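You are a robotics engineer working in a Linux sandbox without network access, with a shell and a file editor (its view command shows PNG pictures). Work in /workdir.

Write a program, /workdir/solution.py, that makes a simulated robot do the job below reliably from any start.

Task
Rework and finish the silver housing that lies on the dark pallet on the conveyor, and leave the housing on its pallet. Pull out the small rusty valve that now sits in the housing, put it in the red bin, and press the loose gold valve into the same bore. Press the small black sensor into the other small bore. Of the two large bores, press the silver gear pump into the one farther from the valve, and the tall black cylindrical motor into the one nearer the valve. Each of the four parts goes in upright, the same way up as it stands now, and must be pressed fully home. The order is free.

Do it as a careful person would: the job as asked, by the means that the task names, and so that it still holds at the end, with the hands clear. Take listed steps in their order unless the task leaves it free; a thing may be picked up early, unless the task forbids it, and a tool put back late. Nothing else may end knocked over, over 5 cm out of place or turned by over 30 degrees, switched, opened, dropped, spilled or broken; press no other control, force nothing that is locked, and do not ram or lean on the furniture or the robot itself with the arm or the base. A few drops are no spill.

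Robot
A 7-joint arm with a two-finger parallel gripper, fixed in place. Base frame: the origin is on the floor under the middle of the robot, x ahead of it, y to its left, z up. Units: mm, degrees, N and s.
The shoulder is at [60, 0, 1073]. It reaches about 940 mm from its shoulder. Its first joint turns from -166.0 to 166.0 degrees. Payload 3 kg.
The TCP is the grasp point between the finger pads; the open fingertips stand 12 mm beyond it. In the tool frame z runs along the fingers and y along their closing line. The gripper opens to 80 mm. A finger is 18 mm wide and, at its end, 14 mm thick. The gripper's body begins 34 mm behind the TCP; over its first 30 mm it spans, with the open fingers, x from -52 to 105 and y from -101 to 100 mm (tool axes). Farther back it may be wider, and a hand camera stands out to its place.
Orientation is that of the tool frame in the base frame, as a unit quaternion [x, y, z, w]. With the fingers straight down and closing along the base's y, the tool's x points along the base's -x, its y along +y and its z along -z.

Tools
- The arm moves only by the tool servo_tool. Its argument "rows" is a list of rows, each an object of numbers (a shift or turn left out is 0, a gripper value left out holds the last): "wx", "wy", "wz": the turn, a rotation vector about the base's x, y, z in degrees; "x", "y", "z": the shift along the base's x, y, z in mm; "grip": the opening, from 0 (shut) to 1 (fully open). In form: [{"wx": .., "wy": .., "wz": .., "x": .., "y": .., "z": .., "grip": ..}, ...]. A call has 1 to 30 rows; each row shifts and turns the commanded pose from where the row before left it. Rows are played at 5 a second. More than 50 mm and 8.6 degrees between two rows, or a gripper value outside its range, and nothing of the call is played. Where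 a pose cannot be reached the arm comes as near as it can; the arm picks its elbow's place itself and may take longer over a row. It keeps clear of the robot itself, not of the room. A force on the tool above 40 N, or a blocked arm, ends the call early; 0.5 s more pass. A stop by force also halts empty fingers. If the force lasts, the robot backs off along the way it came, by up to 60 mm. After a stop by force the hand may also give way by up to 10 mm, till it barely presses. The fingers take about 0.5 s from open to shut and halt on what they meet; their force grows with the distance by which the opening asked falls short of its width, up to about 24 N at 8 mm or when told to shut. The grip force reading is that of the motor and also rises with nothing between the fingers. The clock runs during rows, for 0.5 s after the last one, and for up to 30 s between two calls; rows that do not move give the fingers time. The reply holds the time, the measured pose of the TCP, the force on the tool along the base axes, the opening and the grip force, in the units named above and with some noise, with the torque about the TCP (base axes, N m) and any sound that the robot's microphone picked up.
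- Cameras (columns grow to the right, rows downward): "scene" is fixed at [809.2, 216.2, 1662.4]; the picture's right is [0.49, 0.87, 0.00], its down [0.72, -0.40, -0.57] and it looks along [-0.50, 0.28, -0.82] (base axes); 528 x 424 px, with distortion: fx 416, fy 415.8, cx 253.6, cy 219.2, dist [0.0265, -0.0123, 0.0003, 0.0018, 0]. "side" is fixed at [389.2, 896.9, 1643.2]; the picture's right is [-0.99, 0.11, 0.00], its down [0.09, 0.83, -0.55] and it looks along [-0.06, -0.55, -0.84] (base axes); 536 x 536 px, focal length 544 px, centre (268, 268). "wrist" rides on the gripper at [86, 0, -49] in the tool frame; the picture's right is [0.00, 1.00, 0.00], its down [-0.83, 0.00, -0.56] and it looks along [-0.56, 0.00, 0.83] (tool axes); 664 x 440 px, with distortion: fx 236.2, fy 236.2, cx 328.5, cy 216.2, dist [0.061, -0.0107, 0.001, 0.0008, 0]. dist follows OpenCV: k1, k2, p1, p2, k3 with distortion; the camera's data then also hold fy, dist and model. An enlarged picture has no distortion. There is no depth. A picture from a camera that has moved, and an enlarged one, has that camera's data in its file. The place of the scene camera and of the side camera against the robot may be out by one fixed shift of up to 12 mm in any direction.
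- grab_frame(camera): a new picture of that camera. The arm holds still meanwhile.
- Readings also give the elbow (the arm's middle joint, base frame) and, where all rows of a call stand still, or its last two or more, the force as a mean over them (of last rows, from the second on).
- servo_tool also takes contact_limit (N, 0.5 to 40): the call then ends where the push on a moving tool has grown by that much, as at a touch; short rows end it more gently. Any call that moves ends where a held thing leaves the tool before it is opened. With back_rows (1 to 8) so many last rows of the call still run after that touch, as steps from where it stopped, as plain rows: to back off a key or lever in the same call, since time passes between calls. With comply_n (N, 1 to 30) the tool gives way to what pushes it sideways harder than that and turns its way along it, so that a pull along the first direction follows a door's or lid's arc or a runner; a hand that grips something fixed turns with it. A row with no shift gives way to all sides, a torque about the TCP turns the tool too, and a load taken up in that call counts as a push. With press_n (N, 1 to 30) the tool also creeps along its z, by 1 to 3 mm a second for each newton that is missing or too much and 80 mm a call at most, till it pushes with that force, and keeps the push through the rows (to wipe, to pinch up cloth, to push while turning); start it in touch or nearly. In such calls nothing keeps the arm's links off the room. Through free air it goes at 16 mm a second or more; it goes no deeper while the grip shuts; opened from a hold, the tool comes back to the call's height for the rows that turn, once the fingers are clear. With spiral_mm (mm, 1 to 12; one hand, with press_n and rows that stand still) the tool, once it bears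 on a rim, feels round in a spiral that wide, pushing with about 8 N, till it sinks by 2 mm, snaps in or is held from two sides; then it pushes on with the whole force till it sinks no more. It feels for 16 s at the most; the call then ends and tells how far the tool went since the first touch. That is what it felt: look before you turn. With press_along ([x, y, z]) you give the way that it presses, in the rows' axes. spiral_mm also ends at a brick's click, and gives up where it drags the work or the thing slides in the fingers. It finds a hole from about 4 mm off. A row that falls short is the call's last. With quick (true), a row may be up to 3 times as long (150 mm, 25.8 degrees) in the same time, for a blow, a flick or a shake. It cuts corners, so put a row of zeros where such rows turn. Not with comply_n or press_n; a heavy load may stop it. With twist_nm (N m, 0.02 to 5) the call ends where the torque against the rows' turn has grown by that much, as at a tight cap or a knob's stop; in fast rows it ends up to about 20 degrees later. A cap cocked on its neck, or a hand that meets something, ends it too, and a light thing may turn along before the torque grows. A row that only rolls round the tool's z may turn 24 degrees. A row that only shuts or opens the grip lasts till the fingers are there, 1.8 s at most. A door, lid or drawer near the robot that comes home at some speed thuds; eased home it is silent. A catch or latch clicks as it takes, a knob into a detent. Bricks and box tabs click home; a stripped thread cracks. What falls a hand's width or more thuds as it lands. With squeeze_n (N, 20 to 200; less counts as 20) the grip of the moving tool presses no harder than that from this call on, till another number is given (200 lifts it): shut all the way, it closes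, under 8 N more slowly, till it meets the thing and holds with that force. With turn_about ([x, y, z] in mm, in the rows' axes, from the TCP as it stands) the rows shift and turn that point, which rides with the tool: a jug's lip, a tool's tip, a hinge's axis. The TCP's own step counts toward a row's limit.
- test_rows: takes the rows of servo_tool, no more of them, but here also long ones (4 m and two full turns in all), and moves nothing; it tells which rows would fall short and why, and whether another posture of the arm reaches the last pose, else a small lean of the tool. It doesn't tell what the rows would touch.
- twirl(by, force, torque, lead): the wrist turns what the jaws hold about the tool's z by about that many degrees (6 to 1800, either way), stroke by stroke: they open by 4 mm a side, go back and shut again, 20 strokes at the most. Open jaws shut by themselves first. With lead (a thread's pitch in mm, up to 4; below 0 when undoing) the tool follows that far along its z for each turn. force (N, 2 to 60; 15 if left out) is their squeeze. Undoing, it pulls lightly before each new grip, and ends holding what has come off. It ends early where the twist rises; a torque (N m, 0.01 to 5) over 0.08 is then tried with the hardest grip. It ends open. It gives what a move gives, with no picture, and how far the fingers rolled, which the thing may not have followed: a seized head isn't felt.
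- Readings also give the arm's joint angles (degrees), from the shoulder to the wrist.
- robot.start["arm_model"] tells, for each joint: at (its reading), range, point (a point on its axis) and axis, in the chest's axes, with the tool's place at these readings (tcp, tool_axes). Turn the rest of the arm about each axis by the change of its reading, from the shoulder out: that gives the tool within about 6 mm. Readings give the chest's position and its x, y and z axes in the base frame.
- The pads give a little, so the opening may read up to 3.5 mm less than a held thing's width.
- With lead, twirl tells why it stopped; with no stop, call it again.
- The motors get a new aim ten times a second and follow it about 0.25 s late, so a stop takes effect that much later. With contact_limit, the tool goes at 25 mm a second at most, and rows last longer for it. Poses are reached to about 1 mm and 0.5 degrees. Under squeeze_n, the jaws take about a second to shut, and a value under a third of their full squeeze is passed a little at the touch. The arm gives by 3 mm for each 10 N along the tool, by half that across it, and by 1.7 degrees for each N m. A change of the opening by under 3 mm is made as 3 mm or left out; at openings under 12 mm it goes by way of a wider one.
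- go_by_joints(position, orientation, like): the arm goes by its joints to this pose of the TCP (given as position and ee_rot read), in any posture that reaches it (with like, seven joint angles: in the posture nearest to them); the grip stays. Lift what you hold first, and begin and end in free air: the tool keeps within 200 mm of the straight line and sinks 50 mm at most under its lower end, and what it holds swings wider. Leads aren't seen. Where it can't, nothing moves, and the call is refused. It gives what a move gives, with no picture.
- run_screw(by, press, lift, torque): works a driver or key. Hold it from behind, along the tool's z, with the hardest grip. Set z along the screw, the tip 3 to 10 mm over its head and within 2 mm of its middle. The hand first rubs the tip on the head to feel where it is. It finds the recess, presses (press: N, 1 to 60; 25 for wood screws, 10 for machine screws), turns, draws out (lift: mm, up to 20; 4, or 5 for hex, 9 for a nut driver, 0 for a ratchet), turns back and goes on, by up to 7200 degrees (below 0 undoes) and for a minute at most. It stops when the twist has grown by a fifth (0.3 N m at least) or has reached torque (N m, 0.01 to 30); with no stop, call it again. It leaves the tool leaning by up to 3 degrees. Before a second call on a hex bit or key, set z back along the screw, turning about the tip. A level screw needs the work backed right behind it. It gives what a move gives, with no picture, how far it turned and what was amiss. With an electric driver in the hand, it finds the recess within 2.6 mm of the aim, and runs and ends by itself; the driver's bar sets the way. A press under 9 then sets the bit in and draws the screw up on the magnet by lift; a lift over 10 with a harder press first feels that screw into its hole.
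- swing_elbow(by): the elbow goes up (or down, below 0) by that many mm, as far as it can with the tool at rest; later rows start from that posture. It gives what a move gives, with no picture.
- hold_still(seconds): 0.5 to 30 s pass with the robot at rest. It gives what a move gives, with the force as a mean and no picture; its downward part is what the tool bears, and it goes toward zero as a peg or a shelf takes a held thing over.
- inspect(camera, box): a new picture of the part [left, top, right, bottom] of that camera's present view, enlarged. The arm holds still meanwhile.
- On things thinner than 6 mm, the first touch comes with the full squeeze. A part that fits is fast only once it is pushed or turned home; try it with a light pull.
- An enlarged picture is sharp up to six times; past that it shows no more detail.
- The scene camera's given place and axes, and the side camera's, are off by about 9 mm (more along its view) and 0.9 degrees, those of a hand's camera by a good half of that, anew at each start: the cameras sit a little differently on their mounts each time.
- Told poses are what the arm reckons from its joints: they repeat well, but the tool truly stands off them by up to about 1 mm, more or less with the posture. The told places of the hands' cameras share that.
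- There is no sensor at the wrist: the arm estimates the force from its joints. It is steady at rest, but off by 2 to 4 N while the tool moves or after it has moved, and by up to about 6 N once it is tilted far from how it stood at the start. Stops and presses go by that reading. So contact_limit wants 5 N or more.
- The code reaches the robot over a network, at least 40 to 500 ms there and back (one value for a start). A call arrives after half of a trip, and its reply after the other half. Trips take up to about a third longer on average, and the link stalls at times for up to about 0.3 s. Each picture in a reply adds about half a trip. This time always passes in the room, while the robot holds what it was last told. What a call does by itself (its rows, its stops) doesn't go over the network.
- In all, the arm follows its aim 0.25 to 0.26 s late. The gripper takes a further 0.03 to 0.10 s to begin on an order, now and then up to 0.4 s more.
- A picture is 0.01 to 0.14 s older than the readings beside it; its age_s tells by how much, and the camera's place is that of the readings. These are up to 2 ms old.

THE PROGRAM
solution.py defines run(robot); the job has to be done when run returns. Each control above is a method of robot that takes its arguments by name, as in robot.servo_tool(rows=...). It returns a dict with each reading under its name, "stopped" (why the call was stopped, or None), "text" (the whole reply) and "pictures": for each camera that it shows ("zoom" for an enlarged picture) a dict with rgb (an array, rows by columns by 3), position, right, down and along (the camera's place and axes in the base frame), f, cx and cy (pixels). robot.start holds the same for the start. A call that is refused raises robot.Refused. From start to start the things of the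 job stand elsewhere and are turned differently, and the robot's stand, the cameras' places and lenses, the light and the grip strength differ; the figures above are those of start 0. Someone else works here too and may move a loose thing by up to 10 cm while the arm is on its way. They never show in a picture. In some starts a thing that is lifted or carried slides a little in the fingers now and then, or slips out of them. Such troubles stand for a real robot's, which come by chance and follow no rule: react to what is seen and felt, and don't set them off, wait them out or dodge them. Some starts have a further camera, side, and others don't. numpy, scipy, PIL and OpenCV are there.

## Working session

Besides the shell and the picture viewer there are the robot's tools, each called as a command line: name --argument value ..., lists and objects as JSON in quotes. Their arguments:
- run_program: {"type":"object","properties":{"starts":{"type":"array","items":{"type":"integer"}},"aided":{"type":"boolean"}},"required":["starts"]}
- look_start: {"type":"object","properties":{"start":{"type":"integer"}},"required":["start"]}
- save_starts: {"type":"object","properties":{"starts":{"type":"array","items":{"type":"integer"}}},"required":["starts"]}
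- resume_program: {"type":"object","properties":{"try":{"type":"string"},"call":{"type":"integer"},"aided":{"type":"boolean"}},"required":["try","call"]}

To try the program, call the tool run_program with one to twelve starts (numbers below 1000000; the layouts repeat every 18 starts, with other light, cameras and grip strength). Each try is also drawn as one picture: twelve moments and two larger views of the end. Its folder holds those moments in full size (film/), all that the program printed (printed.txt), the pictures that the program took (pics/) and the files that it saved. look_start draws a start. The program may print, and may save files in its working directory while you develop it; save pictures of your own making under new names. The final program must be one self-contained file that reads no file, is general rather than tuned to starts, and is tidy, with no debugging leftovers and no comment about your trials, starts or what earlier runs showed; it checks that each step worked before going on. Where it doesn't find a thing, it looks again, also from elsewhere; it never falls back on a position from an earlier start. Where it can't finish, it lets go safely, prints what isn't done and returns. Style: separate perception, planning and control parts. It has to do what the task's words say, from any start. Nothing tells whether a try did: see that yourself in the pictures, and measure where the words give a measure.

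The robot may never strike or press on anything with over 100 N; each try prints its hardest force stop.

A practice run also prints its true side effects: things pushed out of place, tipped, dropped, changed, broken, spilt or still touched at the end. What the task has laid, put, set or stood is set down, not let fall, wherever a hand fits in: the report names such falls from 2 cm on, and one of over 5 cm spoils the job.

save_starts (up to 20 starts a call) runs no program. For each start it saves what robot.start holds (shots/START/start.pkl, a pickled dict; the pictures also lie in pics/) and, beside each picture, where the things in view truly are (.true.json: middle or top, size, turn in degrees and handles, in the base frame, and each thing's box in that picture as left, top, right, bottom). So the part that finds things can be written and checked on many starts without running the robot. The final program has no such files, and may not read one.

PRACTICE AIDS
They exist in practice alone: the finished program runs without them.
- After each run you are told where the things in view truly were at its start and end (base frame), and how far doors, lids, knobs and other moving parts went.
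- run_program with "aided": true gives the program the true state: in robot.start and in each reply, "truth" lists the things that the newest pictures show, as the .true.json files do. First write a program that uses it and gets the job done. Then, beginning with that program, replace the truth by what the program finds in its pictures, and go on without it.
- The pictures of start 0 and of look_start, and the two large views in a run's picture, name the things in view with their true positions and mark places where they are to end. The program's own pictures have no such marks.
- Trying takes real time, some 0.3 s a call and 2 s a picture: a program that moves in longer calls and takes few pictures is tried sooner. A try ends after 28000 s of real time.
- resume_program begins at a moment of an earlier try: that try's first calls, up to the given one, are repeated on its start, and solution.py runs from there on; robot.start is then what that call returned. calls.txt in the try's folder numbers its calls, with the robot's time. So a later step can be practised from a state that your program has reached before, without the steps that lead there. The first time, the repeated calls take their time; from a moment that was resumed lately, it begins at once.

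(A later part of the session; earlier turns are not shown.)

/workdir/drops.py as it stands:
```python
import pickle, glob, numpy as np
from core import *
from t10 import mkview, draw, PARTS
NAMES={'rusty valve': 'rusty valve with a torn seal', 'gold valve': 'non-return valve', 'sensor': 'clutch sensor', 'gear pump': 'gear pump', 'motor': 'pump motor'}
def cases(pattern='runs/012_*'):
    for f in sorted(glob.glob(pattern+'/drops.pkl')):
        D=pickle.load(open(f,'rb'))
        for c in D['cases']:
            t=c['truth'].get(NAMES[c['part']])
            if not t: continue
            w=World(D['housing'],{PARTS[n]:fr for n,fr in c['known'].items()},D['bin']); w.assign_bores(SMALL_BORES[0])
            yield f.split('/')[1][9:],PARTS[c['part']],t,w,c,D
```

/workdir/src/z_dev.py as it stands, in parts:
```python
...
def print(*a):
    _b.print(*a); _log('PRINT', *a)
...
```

run_program --starts '[201,205,207,4,14]' --aided true

```text
start 201: the program ran to its end; ended at 452 s after 309 calls; force stops 0; side effects: none; picture: runs/027_start201/film.png
truly, at the start (base frame, mm): rusty valve with a torn seal middle [236.0, 508.0, 919.0], turned -45.0 degrees; red reject bin middle [459.0, 385.0, 849.0], turned 43.0 degrees; non-return valve middle [343.0, 583.0, 897.0], turned -45.0 degrees; valve bore of housing four four one six top [236.0, 508.0, 898.0], turned -45.0 degrees; clutch sensor middle [272.0, 656.0, 902.0], turned 125.0 degrees; sensor bore of housing four four one six top [194.0, 547.0, 898.0], turned -45.0 degrees; gear pump middle [95.0, 562.0, 917.0], turned -45.0 degrees; pump bore of housing four four one six top [191.0, 608.0, 898.0], turned -45.0 degrees; pump motor middle [231.0, 698.0, 939.0], turned -45.0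 degrees; motor bore of housing four four one six top [257.0, 561.0, 898.0], turned -45.0 degrees; valve-fitted housing middle [219.0, 573.0, 901.0], turned -45.0 degrees; workpiece pallet middle [219.0, 573.0, 874.0], turned -45.0 degrees
truly, at the end (base frame, mm): rusty valve with a torn seal middle [460.0, 384.0, 835.0], turned -45.0 degrees; red reject bin middle [459.0, 385.0, 849.0], turned 43.0 degrees; non-return valve middle [237.0, 507.0, 919.0], turned -45.0 degrees; valve bore of housing four four one six top [236.0, 508.0, 898.0], turned -45.0 degrees; clutch sensor middle [195.0, 547.0, 924.0], turned 125.0 degrees; sensor bore of housing four four one six top [194.0, 547.0, 898.0], turned -45.0 degrees; gear pump middle [191.0, 608.0, 939.0], turned -30.0 degrees; pump bore of housing four four one six top [191.0, 608.0, 898.0], turned -45.0 degrees; pump motor middle [259.0, 563.0, 961.0], turned -45.0 degrees; motor bore of housing four four one six top [257.0, 561.0, 898.0], turned -45.0 degrees; valve-fitted housing middle [219.0, 573.0, 901.0], turned -45.0 degrees; workpiece pallet middle [219.0, 573.0, 874.0], turned -45.0 degrees; parts crate middle [779.0, 497.0, 1127.0], turned -45.0 degrees
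The housing is finished.

start 205: the program ran to its end; ended at 507 s after 307 calls; force stops 0; side effects: none; picture: runs/027_start205/film.png
truly, at the start (base frame, mm): rusty valve with a torn seal middle [342.0, 472.0, 919.0], turned -45.0 degrees; red reject bin middle [567.0, 287.0, 849.0], turned -53.0 degrees; non-return valve middle [449.0, 548.0, 897.0], turned -45.0 degrees; valve bore of housing four four one six top [342.0, 472.0, 898.0], turned -45.0 degrees; clutch sensor middle [400.0, 598.0, 902.0], turned -45.0 degrees; sensor bore of housing four four one six top [300.0, 512.0, 898.0], turned -45.0 degrees; gear pump middle [202.0, 527.0, 917.0], turned -45.0 degrees; pump bore of housing four four one six top [297.0, 573.0, 898.0], turned -45.0 degrees; pump motor middle [337.0, 663.0, 939.0], turned -45.0 degrees; motor bore of housing four four one six top [363.0, 525.0, 898.0], turned -45.0 degrees
truly, at the end (base frame, mm): rusty valve with a torn seal middle [548.0, 254.0, 835.0], turned -44.0 degrees; red reject bin middle [567.0, 287.0, 849.0], turned -53.0 degrees; non-return valve middle [343.0, 473.0, 919.0], turned -44.0 degrees; valve bore of housing four four one six top [342.0, 472.0, 898.0], turned -45.0 degrees; clutch sensor middle [300.0, 512.0, 924.0], turned -45.0 degrees; sensor bore of housing four four one six top [300.0, 512.0, 898.0], turned -45.0 degrees; gear pump middle [297.0, 573.0, 939.0], turned -30.0 degrees; pump bore of housing four four one six top [297.0, 573.0, 898.0], turned -45.0 degrees; pump motor middle [365.0, 527.0, 961.0], turned -45.0 degrees; motor bore of housing four four one six top [363.0, 526.0, 898.0], turned -45.0 degrees; hanging air screwdriver four middle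 [639.0, 407.0, 1352.0], slid to -0.0 (shut 0.0, open 200.0); raw casting middle [844.0, 420.0, 1018.0], turned -45.0 degrees; parts crate middle [886.0, 461.0, 1127.0], turned -45.0 degrees; valve-fitted housing middle [325.0, 538.0, 901.0], turned -45.0 degrees; workpiece pallet middle [325.0, 537.0, 874.0], turned -45.0 degrees; raw casting middle [913.0, 489.0, 1070.0], turned -45.0 degrees
truly, parts that move: hanging air screwdriver four slides from 0 (shut) to 200 (open) mm: -0 at the start, -0 to -0 on the way, -0 at the end; hanging air screwdriver three slides from 0 (shut) to 200 (open) mm: -0 at the start, -0 to -0 on the way, -0 at the end
The housing is finished.

start 207: the program ran to its end; ended at 474 s after 314 calls; force stops 0; side effects: none; picture: runs/027_start207/film.png
truly, at the start (base frame, mm): rusty valve with a torn seal middle [307.0, 437.0, 919.0], turned -45.0 degrees; red reject bin middle [547.0, 283.0, 849.0], turned -145.0 degrees; non-return valve middle [414.0, 513.0, 897.0], turned -45.0 degrees; valve bore of housing four four one six top [307.0, 437.0, 898.0], turned -45.0 degrees; clutch sensor middle [245.0, 410.0, 902.0], turned -134.0 degrees; sensor bore of housing four four one six top [264.0, 477.0, 898.0], turned -45.0 degrees; gear pump middle [166.0, 491.0, 917.0], turned -45.0 degrees; pump bore of housing four four one six top [262.0, 537.0, 898.0], turned -45.0 degrees; pump motor middle [302.0, 627.0, 939.0], turned -45.0 degrees; motor bore of housing four four one six top [327.0, 490.0, 898.0], turned -45.0 degrees; hanging air screwdriver four middle [604.0, 372.0, 1352.0], slid to -0.0 (shut 0.0, open 200.0)
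truly, at the end (base frame, mm): rusty valve with a torn seal middle [529.0, 311.0, 835.0], turned -30.0 degrees; red reject bin middle [547.0, 283.0, 849.0], turned -145.0 degrees; non-return valve middle [308.0, 437.0, 919.0], turned -45.0 degrees; valve bore of housing four four one six top [307.0, 437.0, 898.0], turned -45.0 degrees; clutch sensor middle [266.0, 477.0, 924.0], turned -134.0 degrees; sensor bore of housing four four one six top [265.0, 477.0, 898.0], turned -45.0 degrees; gear pump middle [261.0, 538.0, 939.0], turned -30.0 degrees; pump bore of housing four four one six top [262.0, 538.0, 898.0], turned -45.0 degrees; pump motor middle [330.0, 492.0, 961.0], turned -45.0 degrees; motor bore of housing four four one six top [327.0, 490.0, 898.0], turned -45.0 degrees; hanging air screwdriver four middle [604.0, 372.0, 1352.0], slid to -0.0 (shut 0.0, open 200.0); valve-fitted housing middle [290.0, 502.0, 901.0], turned -45.0 degrees; parts crate middle [850.0, 426.0, 1127.0], turned -45.0 degrees; workpiece pallet middle [290.0, 502.0, 874.0], turned -45.0 degrees
truly, parts that move: hanging air screwdriver four slides from 0 (shut) to 200 (open) mm: -0 at the start, -0 to -0 on the way, -0 at the end
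The housing is finished.

start 4: the program ran to its end; ended at 1089 s after 584 calls; force stops 0; side effects: none; picture: runs/027_start4/film.png
truly, at the start (base frame, mm): rusty valve with a torn seal middle [307.0, 366.0, 919.0], turned -45.0 degrees; red reject bin middle [581.0, 149.0, 849.0], turned -139.0 degrees; non-return valve middle [414.0, 442.0, 897.0], turned -45.0 degrees; valve bore of housing four four one six top [307.0, 366.0, 898.0], turned -45.0 degrees; clutch sensor middle [357.0, 515.0, 902.0], turned 99.0 degrees; sensor bore of housing four four one six top [264.0, 406.0, 898.0], turned -45.0 degrees; gear pump middle [166.0, 421.0, 917.0], turned -45.0 degrees; pump bore of housing four four one six top [262.0, 467.0, 898.0], turned -45.0 degrees; pump motor middle [302.0, 556.0, 939.0], turned -45.0 degrees; motor bore of housing four four one six top [327.0, 419.0, 898.0], turned -45.0 degrees; hanging air screwdriver four middle [604.0, 301.0, 1352.0], slid to -0.0 (shut 0.0, open 200.0); raw casting middle [809.0, 314.0, 1018.0], turned -45.0 degrees; valve-fitted housing middle [290.0, 431.0, 901.0], turned -45.0 degrees; parts crate middle [850.0, 355.0, 1127.0], turned -45.0 degrees; workpiece pallet middle [290.0, 431.0, 874.0], turned -45.0 degrees; raw casting middle [877.0, 382.0, 1070.0], turned -45.0 degrees
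truly, at the end (base frame, mm): rusty valve with a torn seal middle [569.0, 187.0, 823.0], turned -44.0 degrees; red reject bin middle [581.0, 149.0, 849.0], turned -139.0 degrees; non-return valve middle [307.0, 366.0, 919.0], turned -45.0 degrees; valve bore of housing four four one six top [307.0, 366.0, 898.0], turned -45.0 degrees; clutch sensor middle [265.0, 408.0, 924.0], turned -175.0 degrees; sensor bore of housing four four one six top [265.0, 406.0, 898.0], turned -45.0 degrees; gear pump middle [262.0, 468.0, 939.0], turned -45.0 degrees; pump bore of housing four four one six top [262.0, 467.0, 898.0], turned -45.0 degrees; pump motor middle [330.0, 421.0, 961.0], turned -45.0 degrees; motor bore of housing four four one six top [327.0, 419.0, 898.0], turned -45.0 degrees; hanging air screwdriver four middle [604.0, 301.0, 1352.0], slid to -0.0 (shut 0.0, open 200.0); raw casting middle [809.0, 314.0, 1018.0], turned -45.0 degrees; parts crate middle [850.0, 355.0, 1127.0], turned -45.0 degrees; raw casting middle [877.0, 382.0, 1070.0], turned -45.0 degrees
truly, parts that move: hanging air screwdriver four slides from 0 (shut) to 200 (open) mm: -0 at the start, -0 to -0 on the way, -0 at the end
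Setback: a move was stopped: stopped in row 16: the held thing left the tool; the commanded pose is now the measured one
Setback: a move was stopped: stopped in row 7: the held thing left the tool; the commanded pose is now the measured one
Setback: a move was stopped: stopped in row 6: the held thing left the tool; the commanded pose is now the measured one
Setback: the fingers have not closed on the sensor as planned
The housing is finished.

start 14: the program ran to its end; ended at 1716 s after 882 calls; force stops 4, the hardest at 43 N; side effects: none; picture: runs/027_start14/film.png
truly, at the start (base frame, mm): rusty valve with a torn seal middle [342.0, 543.0, 919.0], turned -45.0 degrees; red reject bin middle [585.0, 314.0, 849.0], turned -129.0 degrees; non-return valve middle [449.0, 619.0, 897.0], turned -45.0 degrees; valve bore of housing four four one six top [342.0, 543.0, 898.0], turned -45.0 degrees; clutch sensor middle [418.0, 647.0, 902.0], turned -31.0 degrees; sensor bore of housing four four one six top [300.0, 583.0, 898.0], turned -45.0 degrees; gear pump middle [202.0, 598.0, 917.0], turned -45.0 degrees; pump bore of housing four four one six top [297.0, 643.0, 898.0], turned -45.0 degrees; pump motor middle [337.0, 733.0, 939.0], turned -45.0 degrees; motor bore of housing four four one six top [363.0, 596.0, 898.0], turned -45.0 degrees; hanging air screwdriver four middle [639.0, 478.0, 1352.0], slid to -0.0 (shut 0.0, open 200.0)
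truly, at the end (base frame, mm): rusty valve with a torn seal middle [582.0, 324.0, 823.0], turned 96.0 degrees; red reject bin middle [597.0, 303.0, 849.0], turned -129.0 degrees; non-return valve middle [342.0, 543.0, 919.0], turned -45.0 degrees; valve bore of housing four four one six top [342.0, 543.0, 898.0], turned -45.0 degrees; clutch sensor middle [300.0, 582.0, 924.0], turned -31.0 degrees; sensor bore of housing four four one six top [300.0, 583.0, 898.0], turned -45.0 degrees; gear pump middle [297.0, 644.0, 939.0], turned -30.0 degrees; pump bore of housing four four one six top [297.0, 644.0, 898.0], turned -45.0 degrees; pump motor middle [365.0, 597.0, 961.0], turned -45.0 degrees; motor bore of housing four four one six top [363.0, 596.0, 898.0], turned -45.0 degrees; valve-fitted housing middle [325.0, 608.0, 901.0], turned -45.0 degrees; workpiece pallet middle [325.0, 608.0, 874.0], turned -45.0 degrees; hanging air screwdriver four middle [639.0, 478.0, 1352.0], slid to -0.0 (shut 0.0, open 200.0); grease cartridge middle [297.0, 1004.0, 965.0], turned -45.0 degrees
truly, parts that move: hanging air screwdriver four slides from 0 (shut) to 200 (open) mm: -0 at the start, -0 to -0 on the way, -0 at the end; hanging air screwdriver three slides from 0 (shut) to 200 (open) mm: -0 at the start, -0 to -0 on the way, -0 at the end; grease nozzle slides from 0 (shut) to 160 (open) mm: -0 at the start, -0 to -0 on the way, -0 at the end
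Setback: a move was stopped: stopped in row 15: the held thing left the tool; the commanded pose is now the measured one
Setback: the fingers have not closed on the rusty valve as planned
Setback: a move was stopped: stopped in row 5: the force on the tool passed its limit at 40 N (the readings are from after the stop); the commanded pose is now the measured one
Setback: a move was stopped: stopped in row 5: the force on the tool passed its limit at 40 N (the readings are from after the stop); the commanded pose is now the measured one
Setback: a move was stopped: stopped in row 7: the held thing left the tool; the commanded pose is now the measured one
Setback: the hand met something on its way down to the rusty valve
Setback: the hand met something on its way down to the rusty valve
Setback: a move was stopped: stopped in row 1: the force on the tool passed its limit at 43 N (the readings are from after the stop); the commanded pose is now the measured one
Setback: the hand met something on its way down to the rusty valve
Setback: the hand met something on its way down to the rusty valve
Not done: rusty valve
```

```bash
cd /workdir; grep -v "sight_housing\|  housing\|feel False\|cannot follow\|NEXT\|sight_part motor\|sight_part gear\|sight_part sensor\|sight_part gold" runs/027_start14/log.txt | grep -v "sight_part rusty valve 0\.[012]" | cut -c1-190 | head -150
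```

```text
  41.5 calibrate 0.76 [324.4 608.5 876.4] -44.83 [ 0.9 -2.8  1. ] [0.03 0.19 0.33]
  51.8   bin 0.88 (392.1 -25.5 -66.0|y6 l0.0) #1
  62.6   sight_part rusty valve 0.83 (57.9 -34.1 22.0|y0 l0.0) moved 0.1 err [-0.5  0.5  0.9] tilt 0 #6 cpu0.2
 102.3   grip 0 0.0 [0.3 -36.0 181.9 az225.0 t-0.1 r0.0]
 108.2   feel True [0.0 -36.2 61.7 az225.0 t0.2 r-0.4] goal [-0.0 -36.0 52.0 az225.0 t-0.0 r0.0] [-1.9, -0.3, 1.5] 0.0
 109.5 touch None rise -0.4
 109.5 calibrate 0.77 [324.4 608.5 876.1] -44.8 [ 0.9 -2.9  1.3] [0.04 0.19 0.3 ]
 109.5 move cost 0.8 True 20 35 [57.9 -34.1 64.0 az195.2 t-0.0 r0.0] [357.3 -29.2 -20.1 az225.2 t-0.0 r0.0] cpu0.2
 114.2   sight_part rusty valve 0.73 (57.8 -34.2 22.0|y-0 l0.0) moved 0.1 err [-0.7  0.5  0.6] tilt 0 #7 cpu0.2
 118.0   sight_part rusty valve 0.76 (57.7 -34.1 22.0|y0 l0.0) moved 0.2 err [-0.7  0.7  0.6] tilt 0 #8 cpu0.2
 122.4   grip 0 19.0 [58.5 -33.1 64.9 az195.3 t-0.0 r-0.1]
 124.6   held 12 rusty valve 0.51 (56.8 -35.6 55.9|y0 l0.0) foot change [0. 0. 0.] err [-1.4  0.2  0.5] tilt 0 #9 cpu0.3
 124.6 move cost 0.7 True 20 35 [57.6 -34.6 98.8 az195.3 t-0.0 r-0.1] [357.5 -27.9 -19.2 az225.3 t-0.0 r-0.1] cpu0.1
 130.5   !! [281.0 -29.9 112.2 az217.4 t0.0 r-0.3] ['heard: thud', 'stopped in row 15: the held thing left the tool; the commanded pose is now the measured one']
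 130.5 PRINT Setback: a move was stopped: stopped in row 15: the held thing left the tool; the commanded pose is now the measured one
 131.5   grip 0 0.0 [281.0 -29.9 112.3 az217.3 t-0.0 r-0.1]
 208.3   sight_fallen rusty valve 0.58 (264.7 -28.6 -59.8|y105 l82.5) moved -1.0 err [-1.3  0.5  0.1] tilt 84 #22 cpu10.7
 208.3   sight_part rusty valve 0.49 (264.8 -28.0 -61.0|y104 l82.5) moved 0.6 err [-0.8  0.7 -1.1] tilt 84 #23 cpu0.2
 234.0   sight_fallen rusty valve 0.54 (264.7 -28.5 -60.6|y102 l81.1) moved -1.0 err [-1.3  0.4 -0.2] tilt 84 #24 cpu10.8
 234.0   sight_part rusty valve 0.41 (265.9 -29.4 -61.9|y105 l81.1) moved 1.6 err [-0.8 -0.1 -1.5] tilt 84 #25 cpu0.2
 234.0 move cost 46.0 True 14 36 [269.2 -23.8 -46.0 az312.6 t7.0 r-10.0] [366.1 -27.6 -27.1 az400.0 t0.7 r-16.0] cpu3.8
 258.3   sight_part rusty valve 0.52 (265.4 -28.4 -60.6|y103 l81.1) moved 0.7 err [-0.7  0.1 -0.2] tilt 84 #26 cpu0.1
 270.7   grip 0 0.0 [269.4 -21.5 -41.0 az312.6 t6.9 r-9.9]
 272.4 PRINT Setback: the fingers have not closed on the rusty valve as planned
 326.4   sight_part rusty valve 0.31 (62.2 -35.1 22.0|y48 l0.0) moved 4.4 err [-170.3  154.5  100.6] tilt 84 #40 cpu0.2
 364.8   sight_fallen rusty valve 0.51 (270.2 -24.9 -60.2|y75 l82.6) moved -1.0 err [-0.7 -0.1 -0.3] tilt 84 #41 cpu9.6
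 364.8   sight_part rusty valve 0.34 (270.5 -25.8 -57.0|y75 l82.6) moved 0.9 err [-1.1 -0.9  2.8] tilt 84 #42 cpu0.2
 364.8 move cost 25.5 True 43 54 [291.5 -25.7 -47.9 az403.3 t-0.0 r0.0] [357.2 -29.4 -28.9 az403.3 t-0.0 r0.0] cpu2.3
 389.3   sight_part rusty valve 0.76 (270.5 -25.9 -60.2|y76 l82.6) moved 1.0 err [-0.9 -0.7 -0.3] tilt 84 #43 cpu0.1
 392.9   !! [291.4 -26.1 -13.8 az403.1 t0.1 r-0.0] ['stopped in row 5: the force on the tool passed its limit at 40 N (the readings are from after the stop); the commanded pose is now the me
 392.9 PRINT Setback: a move was stopped: stopped in row 5: the force on the tool passed its limit at 40 N (the readings are from after the stop); the commanded pose is now the measured one
 415.0   sight_part rusty valve 0.64 (270.8 -25.5 -60.2|y75 l82.6) moved 0.2 err [-0.7 -0.7 -0.3] tilt 84 #48 cpu0.1
 441.8 move cost 35.8 True 43 54 [292.1 -26.1 -47.9 az403.4 t-0.0 r0.0] [357.3 -29.4 -28.9 az403.4 t0.0 r0.0] cpu3.1
 454.8   sight_part rusty valve 0.74 (270.5 -25.9 -60.2|y76 l82.6) moved 0.5 err [-0.9 -0.6 -0.3] tilt 84 #49 cpu0.1
 458.6   !! [291.8 -26.0 -13.6 az403.2 t0.2 r-0.2] ['stopped in row 5: the force on the tool passed its limit at 40 N (the readings are from after the stop); the commanded pose is now the me
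 458.6 PRINT Setback: a move was stopped: stopped in row 5: the force on the tool passed its limit at 40 N (the readings are from after the stop); the commanded pose is now the measured one
 480.5   sight_part rusty valve 0.62 (270.5 -25.2 -60.2|y75 l82.6) moved 0.2 err [-0.8 -0.4 -0.3] tilt 84 #54 cpu0.1
 511.0 move cost 0.5 True 20 35 [80.1 94.5 41.6 az315.4 t-0.0 r0.0] [58.0 -34.0 64.0 az315.4 t-0.0 r0.0] cpu0.0
 526.4   grip 0 19.2 [79.7 94.2 41.2 az315.4 t-0.1 r-0.0]
 528.5   held 12 gold valve 0.47 (79.3 93.8 35.2|y60 l0.0) foot change [0. 0. 0.] err [-1.4  1.2 -0.3] tilt 1 #57 cpu0.2
 528.5 move cost 0.3 True 20 35 [79.4 94.0 76.8 az315.4 t-0.1 r-0.0] [58.0 -33.9 63.7 az315.4 t-0.1 r-0.0] cpu0.0
 533.6   held 12 gold valve 0.50 (57.6 -34.1 69.1|y60 l0.0) foot change [0. 0. 0.] err [-1.9  0.6 -0.4] tilt 1 #58 cpu0.2
 535.3   held 12 gold valve 0.49 (57.5 -34.1 64.4|y60 l0.0) foot change [0. 0. 0.] err [-1.   0.7 -0.1] tilt 1 #59 cpu0.2
 545.8   feel True [57.6 -33.7 63.3 az315.4 t-0.1 r-0.0] goal [58.0 -33.9 57.7 az315.4 t-0.1 r-0.0] [-1.1, -0.4, 0.1] 19.2
 545.8   held 12 gold valve 0.64 (57.6 -33.9 21.7|y60 l0.0) foot change [0. 0. 0.] err [-1.4  0.6 -0.8] tilt 0 #60 cpu0.2
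 552.2   grip 0 0.0 [57.8 -34.1 181.3 az315.4 t-0.1 r-0.0]
 559.1   feel True [57.1 -33.7 76.8 az315.5 t0.1 r0.3] goal [58.0 -34.0 49.0 az315.4 t-0.0 r0.0] [-0.6, -0.9, 2.6] 0.0
 560.5 touch gold valve rise -0.2
 575.3   sight_part rusty valve 0.62 (270.3 -25.5 -60.2|y75 l82.6) moved 0.2 err [-1.  -0.5 -0.3] tilt 84 #64 cpu0.1
 604.6 move cost 0.6 True 21 40 [38.1 92.6 41.6 az328.6 t-0.0 r0.0] [0.0 -36.0 64.0 az328.6 t-0.0 r0.0] cpu0.0
 624.4   grip 0 20.0 [37.9 92.6 42.2 az328.7 t0.1 r0.0]
 626.6   held 12 sensor 0.75 (37.3 92.8 33.4|y13 l0.0) foot change [0. 0. 0.] err [-1.8  1.1 -0.1] tilt 0 #68 cpu0.2
 626.6 move cost 0.3 True 21 40 [37.4 92.9 76.0 az328.7 t0.1 r0.0] [0.1 -35.9 64.7 az328.7 t0.1 r0.0] cpu0.0
 631.7   held 12 sensor 0.71 (0.3 -36.1 69.7|y13 l0.0) foot change [0. 0. 0.] err [-0.8  0.6  0.2] tilt 0 #69 cpu0.2
 633.3   held 12 sensor 0.74 (-0.4 -36.1 64.8|y13 l0.0) foot change [0. 0. 0.] err [-1.3  1.1 -0.7] tilt 0 #70 cpu0.2
 644.1   feel True [0.7 -36.0 64.1 az328.7 t0.1 r0.0] goal [0.1 -35.9 58.7 az328.7 t0.1 r0.0] [-1.2, 1.0, 1.9] 20.0
 644.1   held 12 sensor 0.70 (0.5 -36.1 21.5|y13 l0.0) foot change [0. 0. 0.] err [-1.3  0.5 -1. ] tilt 0 #71 cpu0.2
 650.7   grip 0 0.0 [-0.2 -36.4 180.7 az328.7 t0.1 r0.0]
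 657.7   feel True [-0.2 -34.7 86.7 az328.7 t0.3 r0.3] goal [-0.0 -36.0 59.0 az328.7 t-0.0 r0.0] [-1.4, 0.7, 4.6] 0.0
 659.1 touch sensor rise -0.3
 673.1   sight_part rusty valve 0.61 (270.6 -25.3 -60.2|y76 l82.6) moved 0.3 err [-0.7 -0.4 -0.3] tilt 84 #74 cpu0.1
 702.9 move cost 0.2 True 60 74 [-80.2 -95.1 55.6 az225.2 t-0.0 r0.0] [-45.0 5.0 78.0 az240.2 t-0.0 r-0.0] cpu0.0
 721.0   grip 0 60.1 [-80.5 -94.6 55.5 az225.0 t0.1 r0.2]
 723.2   held 12 gear pump 0.62 (-80.3 -94.8 34.8|y-0 l0.2) foot change [0. 0. 0.] err [-0.4 -0.  -0.2] tilt 0 #79 cpu0.2
 723.2 move cost 0.2 True 60 74 [-80.3 -94.6 90.7 az225.0 t0.2 r0.3] [-45.0 5.1 78.0 az240.0 t0.1 r0.2] cpu0.0
 728.0   held 12 gear pump 0.60 (-44.7 6.0 69.7|y15 l0.3) foot change [0. 0. 0.] err [ 0.   0.2 -1.3] tilt 0 #80 cpu0.3
 729.7   held 12 gear pump 0.64 (-45.3 5.0 65.5|y15 l0.3) foot change [0. 0. 0.] err [-0.1  0.8 -0.5] tilt 0 #81 cpu0.3
 739.2   feel True [-44.7 5.3 77.1 az240.1 t-0.0 r0.0] goal [-45.0 5.1 72.0 az240.0 t0.1 r0.2] [0.1, -0.1, -1.7] 60.1
 739.2   held 12 gear pump 0.65 (-45.0 5.3 21.2|y15 l0.2) foot change [0. 0. 0.] err [-0.5  0.2 -0.8] tilt 0 #82 cpu0.3
 746.3   grip 0 0.0 [-44.3 4.8 180.5 az240.1 t0.3 r0.1]
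 753.0   feel True [-45.9 5.2 115.6 az240.1 t-0.4 r-0.0] goal [-45.0 5.0 88.0 az240.1 t-0.0 r0.0] [-1.3, 0.5, 3.5] 0.0
 754.3 touch gear pump rise -0.4
 764.0   sight_part rusty valve 0.59 (271.0 -24.6 -60.2|y76 l82.6) moved 0.3 err [-0.7 -0.7 -0.3] tilt 84 #84 cpu0.1
 796.1 move cost 0.6 True 60 76 [-80.2 94.1 99.9 az225.6 t-10.0 r0.0] [35.0 18.0 122.4 az225.6 t-10.0 r0.0] cpu0.1
 814.3   grip 0 60.1 [-80.0 94.8 100.3 az225.7 t-10.0 r0.1]
 816.2   !! [-80.9 94.8 131.9 az225.7 t-9.8 r0.0] ['stopped in row 7: the held thing left the tool; the commanded pose is now the measured one']
 816.2 PRINT Setback: a move was stopped: stopped in row 7: the held thing left the tool; the commanded pose is now the measured one
 817.2   grip 0 14.8 [-81.0 94.6 131.9 az225.7 t-9.8 r0.1]
 818.8   feel True [-81.9 95.0 131.6 az225.7 t-10.1 r0.0] goal [-81.0 94.6 -168.1 az225.7 t-9.8 r0.1] [-1.3, -0.9, 0.1] 14.8
 829.5   sight_part rusty valve 0.60 (270.8 -24.3 -60.2|y76 l82.6) moved 0.2 err [-0.9 -0.7 -0.3] tilt 84 #90 cpu0.1
 871.2 move cost 0.6 True 60 76 [-82.5 94.7 100.3 az224.4 t-10.0 r0.0] [35.0 18.0 122.4 az224.4 t-10.0 r-0.0] cpu0.1
 891.1   grip 0 60.1 [-82.3 95.2 100.5 az224.4 t-10.1 r0.0]
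 893.2   held 12 motor 0.73 (-84.5 96.6 34.1|y59 l0.2) foot change [0. 0. 0.] err [-2.2 -0.5  0.7] tilt 0 #97 cpu0.2
 893.2 move cost 0.0 True 60 76 [-83.4 96.3 134.7 az224.4 t-10.1 r-0.1] [35.8 17.6 122.6 az224.4 t-10.1 r0.0] cpu0.0
 899.3   held 12 motor 0.71 (35.2 17.1 124.1|y59 l0.3) foot change [0. 0. 0.] err [-2.7 -0.3 -0.3] tilt 0 #98 cpu0.2
 902.2   held 12 motor 0.73 (34.6 17.6 65.5|y59 l0.2) foot change [0. 0. 0.] err [-2.8 -0.6  0.1] tilt 0 #99 cpu0.2
 911.9   feel True [36.0 18.0 122.6 az224.4 t-10.1 r0.2] goal [35.8 17.6 116.6 az224.4 t-10.1 r0.0] [-0.7, 0.8, -5.3] 60.1
 911.9   held 12 motor 0.71 (35.3 18.3 22.0|y59 l0.1) foot change [0. 0. 0.] err [-2.6 -0.3 -0.4] tilt 0 #100 cpu0.2
 919.9   grip 0 0.0 [35.0 17.8 182.2 az224.5 t-0.2 r-0.2]
 924.7   feel True [34.3 18.4 160.7 az224.5 t0.0 r0.1] goal [35.0 18.0 133.0 az224.5 t-0.0 r0.0] [-2.0, 1.5, 0.6] 0.0
 926.0 touch motor rise -0.3
 933.7   sight_part rusty valve 0.64 (269.9 -18.3 -60.2|y77 l82.6) moved 0.5 err [-0.9 -0.2 -0.3] tilt 84 #101 cpu0.1
 964.4 move cost 40.5 True 43 54 [288.8 -18.4 -43.6 az403.4 t-7.0 r-10.0] [391.2 -30.8 -24.6 az403.4 t-7.0 r-10.0] cpu2.9
 978.0   sight_part rusty valve 0.74 (270.2 -19.0 -60.2|y78 l82.6) moved 0.8 err [-1.  -0.6 -0.3] tilt 84 #106 cpu0.1
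 982.3   sight_part rusty valve 0.61 (270.0 -19.6 -60.2|y79 l82.6) moved 1.0 err [-1.1 -0.6 -0.3] tilt 84 #107 cpu0.1
 984.5   feel True [288.1 -18.8 -18.2 az403.7 t-7.0 r-10.1] goal [288.9 -18.8 -43.6 az403.4 t-7.0 r-10.0] [-2.4, 0.3, 1.4] 54.1
 984.5 PRINT Setback: the hand met something on its way down to the rusty valve
1003.6   sight_part rusty valve 0.62 (270.3 -17.2 -60.2|y77 l82.6) moved 0.2 err [-0.8 -0.5 -0.3] tilt 84 #108 cpu0.1
1034.3 move cost 45.6 True 43 54 [289.2 -17.2 -43.6 az403.4 t7.0 r-10.0] [389.5 -14.0 -10.6 az403.4 t7.0 r-10.0] cpu2.8
1047.9   sight_part rusty valve 0.77 (270.4 -17.3 -60.2|y78 l82.6) moved 0.2 err [-0.6 -0.5 -0.3] tilt 84 #113 cpu0.1
1051.6   sight_part rusty valve 0.69 (270.2 -17.7 -60.2|y79 l82.6) moved 0.7 err [-0.9 -0.5 -0.3] tilt 84 #114 cpu0.1
1053.9   feel True [289.6 -16.5 -18.3 az403.3 t7.2 r-10.5] goal [289.1 -17.2 -43.6 az403.4 t7.0 r-10.0] [-1.6, 1.1, 0.4] 54.1
1053.9 PRINT Setback: the hand met something on its way down to the rusty valve
1073.0   sight_part rusty valve 0.64 (270.7 -17.9 -60.2|y77 l82.6) moved 0.1 err [-0.8 -0.5 -0.3] tilt 84 #115 cpu0.1
1104.6 move cost 45.7 True 43 54 [292.0 -18.0 -47.9 az403.5 t-0.0 r0.0] [357.5 -19.5 -28.9 az403.5 t-0.0 r0.0] cpu3.1
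1117.9   sight_part rusty valve 0.75 (270.7 -18.5 -60.2|y78 l82.6) moved 0.5 err [-0.9 -0.7 -0.3] tilt 84 #120 cpu0.1
1123.5   !! [293.9 -15.9 -14.3 az403.1 t0.3 r-1.2] ['stopped in row 1: the force on the tool passed its limit at 43 N (the readings are from after the stop); the commanded pose is now the me
1123.5 PRINT Setback: a move was stopped: stopped in row 1: the force on the tool passed its limit at 43 N (the readings are from after the stop); the commanded pose is now the measured one
1141.7   sight_part rusty valve 0.59 (270.2 -18.0 -60.2|y77 l82.6) moved 0.2 err [-0.9 -0.5 -0.3] tilt 84 #121 cpu0.1
1175.5 move cost 49.7 True 43 54 [289.1 -18.1 -43.6 az403.4 t-7.0 r-10.0] [391.4 -30.1 -24.6 az403.4 t-7.0 r-10.0] cpu3.5
1189.6   sight_part rusty valve 0.73 (270.5 -18.3 -60.2|y78 l82.6) moved 0.4 err [-0.6 -0.6 -0.3] tilt 84 #126 cpu0.1
1193.3   sight_part rusty valve 0.62 (270.6 -19.4 -60.2|y79 l82.6) moved 1.5 err [-1.1 -1.1 -0.3] tilt 84 #127 cpu0.1
1195.6   feel True [288.9 -17.6 -18.5 az403.4 t-6.8 r-10.0] goal [289.5 -18.3 -43.6 az403.4 t-7.0 r-10.0] [-1.7, 0.0, 2.0] 54.1
1195.6 PRINT Setback: the hand met something on its way down to the rusty valve
1214.6   sight_part rusty valve 0.63 (270.2 -17.3 -60.2|y77 l82.6) moved 0.3 err [-0.7 -0.6 -0.3] tilt 84 #128 cpu0.1
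1245.6 move cost 54.8 True 43 54 [289.1 -17.4 -43.6 az403.4 t7.0 r-10.0] [389.3 -14.4 -10.6 az403.4 t7.0 r-10.0] cpu3.4
1259.6   sight_part rusty valve 0.80 (270.0 -17.3 -60.2|y78 l82.6) moved 0.3 err [-0.7 -0.2 -0.3] tilt 84 #133 cpu0.1
1263.4   sight_part rusty valve 0.69 (270.1 -18.0 -60.2|y78 l82.6) moved 0.9 err [-0.9 -0.6 -0.3] tilt 84 #134 cpu0.1
1265.8   feel True [288.5 -17.3 -18.7 az403.3 t7.2 r-10.0] goal [289.0 -17.4 -43.6 az403.4 t7.0 r-10.0] [-1.0, -0.4, 1.4] 54.1
1265.8 PRINT Setback: the hand met something on its way down to the rusty valve
1284.7   sight_part rusty valve 0.61 (270.0 -17.5 -60.2|y77 l82.6) moved 0.0 err [-0.8 -0.5 -0.3] tilt 84 #135 cpu0.1
1317.6 move cost 55.2 True 14 24 [275.0 -14.9 -44.4 az133.5 t-20.0 r10.0] [359.4 -15.1 -11.4 az192.2 t-20.2 r9.8] cpu3.8
1328.2   sight_part rusty valve 0.51 (269.8 -17.5 -60.2|y77 l82.6) moved 0.2 err [-0.9 -0.3 -0.3] tilt 84 #140 cpu0.1
1333.0   sight_part rusty valve 0.68 (271.4 -17.5 -60.2|y77 l82.6) moved 1.5 err [ 0.2 -1.3 -0.3] tilt 84 #141 cpu0.1
1341.6   grip 0 12.2 [276.1 -14.2 -44.7 az133.5 t-20.1 r10.2]
1343.8   held 12 rusty valve 0.63 (269.6 -17.7 -24.2|y79 l82.9) foot change [0. 0. 0.] err [ 0.1  0.  -0.4] tilt 84 #142 cpu0.2
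1343.8 move cost 20.7 True 14 24 [275.5 -14.7 -8.7 az133.5 t-20.1 r9.6] [359.9 -14.3 -11.7 az193.5 t-20.1 r9.6] cpu0.1
1350.2   held 12 rusty valve 0.57 (359.5 -20.3 40.1|y139 l83.1) foot change [0. 0. 0.] err [-0.2  0.5 -0.2] tilt 84 #143 cpu0.2
1350.2   bin 0.76 (407.2 -13.2 -65.6|y8 l0.0) #144
1350.2 move cost 19.7 True 14 24 [359.9 -13.6 55.6 az193.1 t-19.8 r9.6] [360.5 -15.1 -11.7 az193.1 t-19.8 r9.6] cpu0.1
1350.2   held 12 rusty valve 0.58 (359.5 -20.3 40.1|y139 l83.1) foot change [0. 0. 0.] err [-0.2  0.5 -0.2] tilt 84 #145 cpu0.2
1447.2   sight_fallen rusty valve 0.51 (24.3 -4.3 78.7|y-170 l155.4) moved -1.0 err [-235.2  259.7  112.2] tilt 84 #158 cpu6.1
1447.2   sight_part rusty valve 0.61 (25.5 -5.0 78.7|y-165 l155.4) moved 1.5 err [-234.6  259.   112.2] tilt 84 #159 cpu0.1
1531.1   sight_fallen rusty valve 0.49 (24.1 -4.4 77.9|y-171 l157.8) moved -1.0 err [-236.   260.1  111.1] tilt 84 #172 cpu6.0
1531.1   sight_part rusty valve 0.54 (25.7 -5.1 77.9|y-167 l157.8) moved 1.8 err [-235.1  259.1  111.1] tilt 84 #173 cpu0.1
1616.8   sight_fallen rusty valve 0.54 (25.1 -3.4 72.0|y-164 l153.3) moved -1.0 err [-233.3  259.2  105.9] tilt 84 #186 cpu7.2
1706.9   sight_fallen rusty valve 0.38 (25.1 -4.1 72.5|y-174 l151.8) moved -1.0 err [-233.1  259.6  106.6] tilt 84 #200 cpu7.5
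1706.9   sight_part rusty valve 0.64 (28.6 -5.1 72.5|y-169 l151.8) moved 3.6 err [-231.1  257.2  106.6] tilt 84 #201 cpu0.1
1716.0 PRINT Not done: rusty valve
```

View /workdir/runs/027_start14/film.png

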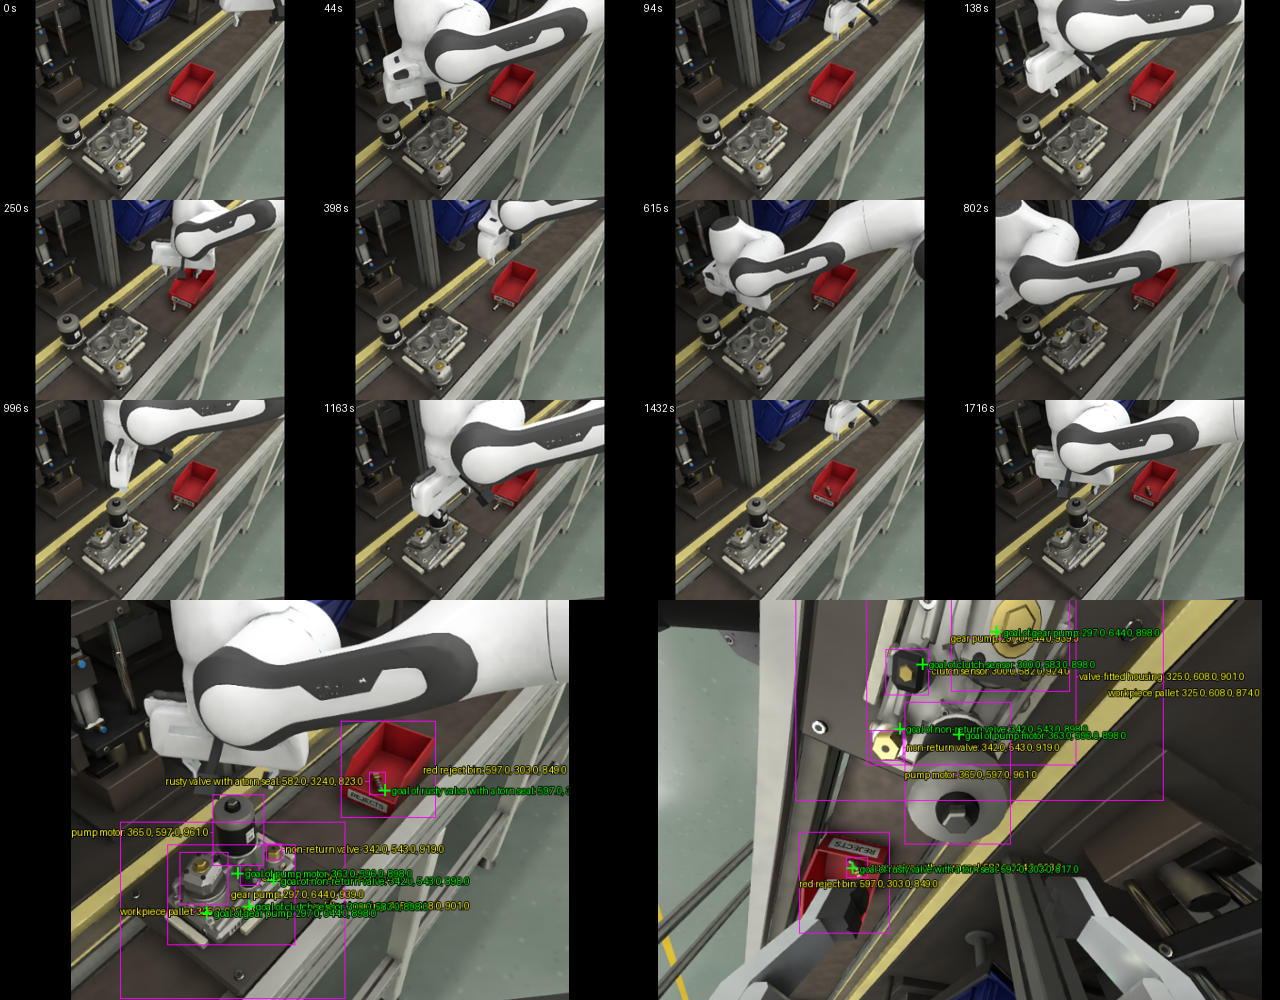

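```bash
cd /workdir; python - <<'E'
import glob,re,numpy as np
rows=[]
for f in sorted(glob.glob('runs/0[12]*/log.txt')):
    L=open(f).read().split('\n')
    for a,b in zip(L,L[1:]):
        if 'sight_fallen' in a and 'sight_part' in b and 'err [' in a and 'err [' in b:
            g=lambda s:(float(re.search(r' (-?\d\.\d\d) \(',s).group(1)),np.array(re.search(r'err \[([^\]]*)\]',s).group(1).split(),float),float(re.search(r' l([\d.]+)\)',s).group(1)))
            sa,ea,la=g(a); sb,eb,lb=g(b)
            name=a.split('sight_fallen ')[1].split(' 0')[0].split(' -0')[0]
            rows.append((f[5:-8],name,sa,sb,ea,eb,la))
true=[r for r in rows if np.linalg.norm(r[4])<8]
print(len(rows),len(true))
for n in sorted({r[1] for r in true}):
    t=[r for r in true if r[1]==n]
    print(n,len(t),'free sup',np.percentile([r[2] for r in t],[0,10,50]).round(2),'settled sup',np.percentile([r[3] for r in t],[0,10,50]).round(2),
      'free |dz|',np.percentile([abs(r[4][2]) for r in t],[50,90,100]).round(1),'settled |dz|',np.percentile([abs(r[5][2]) for r in t],[50,90,100]).round(1),
      'free xy',np.percentile([np.hypot(*r[4][:2]) for r in t],[50,90,100]).round(1),'settled xy',np.percentile([np.hypot(*r[5][:2]) for r in t],[50,90,100]).round(1))
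print('true with low free support'); 
for r in true:
    if r[2]<0.5: print(r)
print('false with support>0.36')
for r in rows:
    if np.linalg.norm(r[4])>=8 and max(r[2],r[3])>0.36: print(r[0],r[1],r[2],r[3],r[4],r[6])
E
```

```text
182 40
gear pump 5 free sup [0.67 0.67 0.69] settled sup [0.5  0.52 0.57] free |dz| [0.5 1.4 1.6] settled |dz| [1.1 1.3 1.3] free xy [1.1 1.5 1.7] settled xy [1.2 1.7 1.8]
gold valve 9 free sup [0.61 0.62 0.76] settled sup [0.6  0.62 0.76] free |dz| [0.8 1.7 1.9] settled |dz| [0.7 1.6 1.6] free xy [0.9 1.6 1.9] settled xy [1.  1.6 2. ]
motor 4 free sup [0.72 0.72 0.76] settled sup [0.55 0.6  0.75] free |dz| [0.5 0.8 0.9] settled |dz| [0.9 1.7 1.9] free xy [1.9 2.5 2.8] settled xy [2.3 2.8 2.9]
rusty valve 16 free sup [0.51 0.53 0.58] settled sup [0.34 0.36 0.5 ] free |dz| [0.4 2.1 2.4] settled |dz| [1.4 4.9 5.2] free xy [1.3 1.5 1.5] settled xy [1.2 1.6 1.6]
sensor 6 free sup [0.51 0.56 0.63] settled sup [0.5  0.56 0.64] free |dz| [0.2 0.8 1.1] settled |dz| [0.2 0.7 1.1] free xy [1.  1.4 1.5] settled xy [1.  1.4 1.6]
true with low free support
false with support>0.36
019_start23 sensor 0.45 0.45 [ 9.3  7.8 13. ] 89.2
019_start23 sensor 0.47 0.46 [ 27.8 -23.8 -53.7] 177.1
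019_start29 sensor 0.49 0.49 [  3.8 -12.3  11.9] 90.1
019_start35 rusty valve 0.41 0.41 [-136.4  108.4   81.3] 15.9
019_start35 rusty valve 0.42 0.42 [-136.   109.2   80.2] 17.3
019_start35 gear pump 0.75 0.8 [249.8 187.9 847.5] 130.5
019_start35 sensor 0.59 0.54 [ 9.8 31.4 25.6] 120.5
019_start35 sensor 0.59 0.62 [13.2  6.7 45.7] 137.1
019_start35 sensor 0.64 0.57 [ 6.   7.9 44. ] 131.2
019_start35 sensor 0.6 0.71 [ 4.2  7.3 45.4] 134.7
019_start35 sensor 0.7 0.67 [10.8  8.2 45.7] 135.3
019_start35 sensor 0.5 0.36 [13.   0.1 41.6] 27.5
019_start35 sensor 0.41 0.41 [-140.1 -151.8   -8.4] 167.3
019_start35 sensor 0.5 0.49 [-0.1 10.5 49.5] 114.3
019_start35 sensor 0.41 0.36 [-2.  27.7 29.2] 136.8
020_start100 rusty valve 0.37 0.0 [-141.2   63.   -14.1] 101.2
020_start100 gold valve 0.45 0.51 [  77.1 -207.   -62.1] 1.8
024_start205 gear pump 0.62 0.64 [ 195.5 -236.9  101.7] 159.5
025_start201 rusty valve 0.46 0.46 [-206.9  110.9   92. ] 153.4
025_start201 rusty valve 0.53 0.57 [-206.7  108.7   81.4] 10.1
025_start201 rusty valve 0.63 0.57 [-204.2  106.6   81.2] 11.0
025_start201 rusty valve 0.64 0.62 [-226.7   25.    34.4] 175.8
025_start201 rusty valve 0.75 0.74 [-224.6   30.1   36.3] 161.5
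025_start201 rusty valve 0.81 0.77 [-206.3  104.1   97.4] 0.4
025_start201 rusty valve 0.62 0.55 [-76.4 181.4  36.3] 156.3
027_start14 rusty valve 0.51 0.61 [-235.2  259.7  112.2] 155.4
027_start14 rusty valve 0.49 0.54 [-236.   260.1  111.1] 157.8
027_start14 rusty valve 0.54 0.17 [-233.3  259.2  105.9] 153.3
027_start14 rusty valve 0.38 0.64 [-233.1  259.6  106.6] 151.8
```

```bash
cd /workdir; grep -l "sight_fallen" *.py | tr '\n' ' '; echo; ls runs/027_start14/pics | sed -n '1,8p;200,206p'; ls runs/027_start14/pics | wc -l; cat devlib.py | head -40; grep -n "inspect" runs/027_start14/calls.txt | awk '$2>1420 && $2<1450'
```

```text
core.py final_v1.py solution.py st.py t12.py t13.py t16.py 
000_scene.json
000_scene.png
000_side.json
000_side.png
000_wrist.json
000_wrist.png
002_scene.json
002_scene.png
244_wrist.png
249_zoom.json
249_zoom.png
258_zoom.json
258_zoom.png
259_zoom.json
259_zoom.png
752
import numpy as np, pickle
from scipy.spatial.transform import Rotation as Rot
def down(yaw, tilt=0):
    """tool x points along azimuth yaw; tilt about tool y"""
    a=np.radians(yaw); x=np.array([np.cos(a),np.sin(a),0]); z=np.array([0,0,-1.]); y=np.cross(z,x)
    return np.column_stack([x,y,z])@Rot.from_euler('y',tilt,degrees=True).as_matrix()
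class Arm:
    def __init__(s,robot):
        s.r=robot; s.last=robot.start; s.shots=[]
    @property
    def p(s): return np.array(s.last['position'],float)
    @property
    def R(s): return Rot.from_quat(s.last['ee_rot']).as_matrix()
    def servo(s,rows,**k):
        s.last=s.r.servo_tool(rows=rows,**k); return s.last
    def go(s,p,R=None,grip=None,step=40,**k):
        d=np.array(p,float)-s.p
        w=np.zeros(3) if R is None else Rot.from_matrix(R@s.R.T).as_rotvec(degrees=True)
        n=int(max(1,np.ceil(np.linalg.norm(d)/step),np.ceil(np.linalg.norm(w)/8)))
        row=dict(zip(['x','y','z','wx','wy','wz'],map(float,np.r_[d,w]/n)))
        if grip is not None: row['grip']=grip
        while n>0:
            s.servo([row]*min(n,30),**k); n-=30
            if s.last['stopped']: break
        return s.last
    def shot(s,cam='wrist',box=None,tag=''):
        r=s.r.grab_frame(camera=cam) if box is None else s.r.inspect(camera=cam,box=[int(b) for b in box])
        pic=r['pictures']['zoom' if box is not None else cam]
        s.shots.append(dict(pic=pic,cam=cam,tag=tag,p=s.p,R=s.R,truth=r.get('truth'),keys=list(r)))
        return pic
    def save(s,name='shots.pkl'): pickle.dump(s.shots,open(name,'wb'))
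def proj(pic,P):
    d=np.atleast_2d(P)-pic['position']; z=d@pic['along']; x=d@pic['right']/z; y=d@pic['down']/z
    if pic.get('dist') is not None:
        k1,k2,p1,p2,k3=pic['dist']; r2=x*x+y*y; k=1+k1*r2+k2*r2*r2
        x,y=x*k+2*p1*x*y+p2*(r2+2*x*x), y*k+p1*(r2+2*y*y)+2*p2*x*y
    return np.c_[pic['cx']+pic['f']*x,pic['cy']+pic.get('fy',pic['f'])*y]
def truth(r):
    t=r['truth']
    if isinstance(t,dict): t=t.get('things',t)
745:745 1436.5 s inspect
747:747 1440.7 s inspect
749:749 1447.5 s inspect
```

```bash
cd /workdir; cat t16.py; echo ------; cat t13.py; cat runs/027_start14/pics/249_zoom.json | cut -c1-900
```

```text
from drops import *
import time,sys,pickle
np.set_printoptions(suppress=True, precision=1)
rng=np.random.default_rng(0); out=[]
for i,(s,p,t,w,c,D) in enumerate(cases()):
    if (t['tilt']<5 and p is not OLD_VALVE) or not c['near'] or i%2!=int(sys.argv[1]): continue
    V=[mkview(v) for v in c['near']]; t0=time.time(); o=w.blockers(but=p)
    sup,f=sight_fallen(p,np.array(t['centre'])+rng.uniform(-8,8,3),V,o)
    print(s,p.name,len(V),'tilt',t['tilt'],'%.0f'%lean_of(f),'sup %.2f'%sup,p.middle(f)-t['centre'],'%.0fs'%(time.time()-t0),[round(sight_part(p,f,[v],o)[0],2) for v in V],flush=True)
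    out.append((i,sup,f))
pickle.dump(out,open(f'fallen{sys.argv[1]}.pkl','wb'))
------
from t12 import *
import core
data=[]
for s,p,t,w,c,D in cases():
    if p is PUMP and c['near'] and s in('35','34','23','24'):
        V=[mkview(v) for v in c['near']]
        if t['tilt']>5: f=sight_fallen(p,np.array(t['centre']),V,[])[1]
        else: f=sight_standing(p,upright(np.array(t['centre'])-41*UP,-45),V,[])[1]
        data.append((V,f))
pickle.dump([([ (dict(rgb=v.rgb,focal=v.focal,centre=v.centre,dist=v.distortion,told=v.told,mount=v.mount)) for v in V],f) for V,f in data],open('view/pump.pkl','wb'))
ims=[]
for V,f in (data[2],data[3]):
    for v in V[:2]:
        im=draw(v,PUMP.shape,f); ims.append(im[:,110:-110])
mont(ims,2,'view/fall.png',750)
{"position": [574.8, 443.7, 969.5], "right": [0.6907, -0.7232, -0.0003], "down": [-0.5964, -0.5699, 0.5653], "along": [-0.409, -0.3902, -0.8248], "f": 1428.1, "cx": 353.0, "cy": 302.6, "age_s": 0.018}
```

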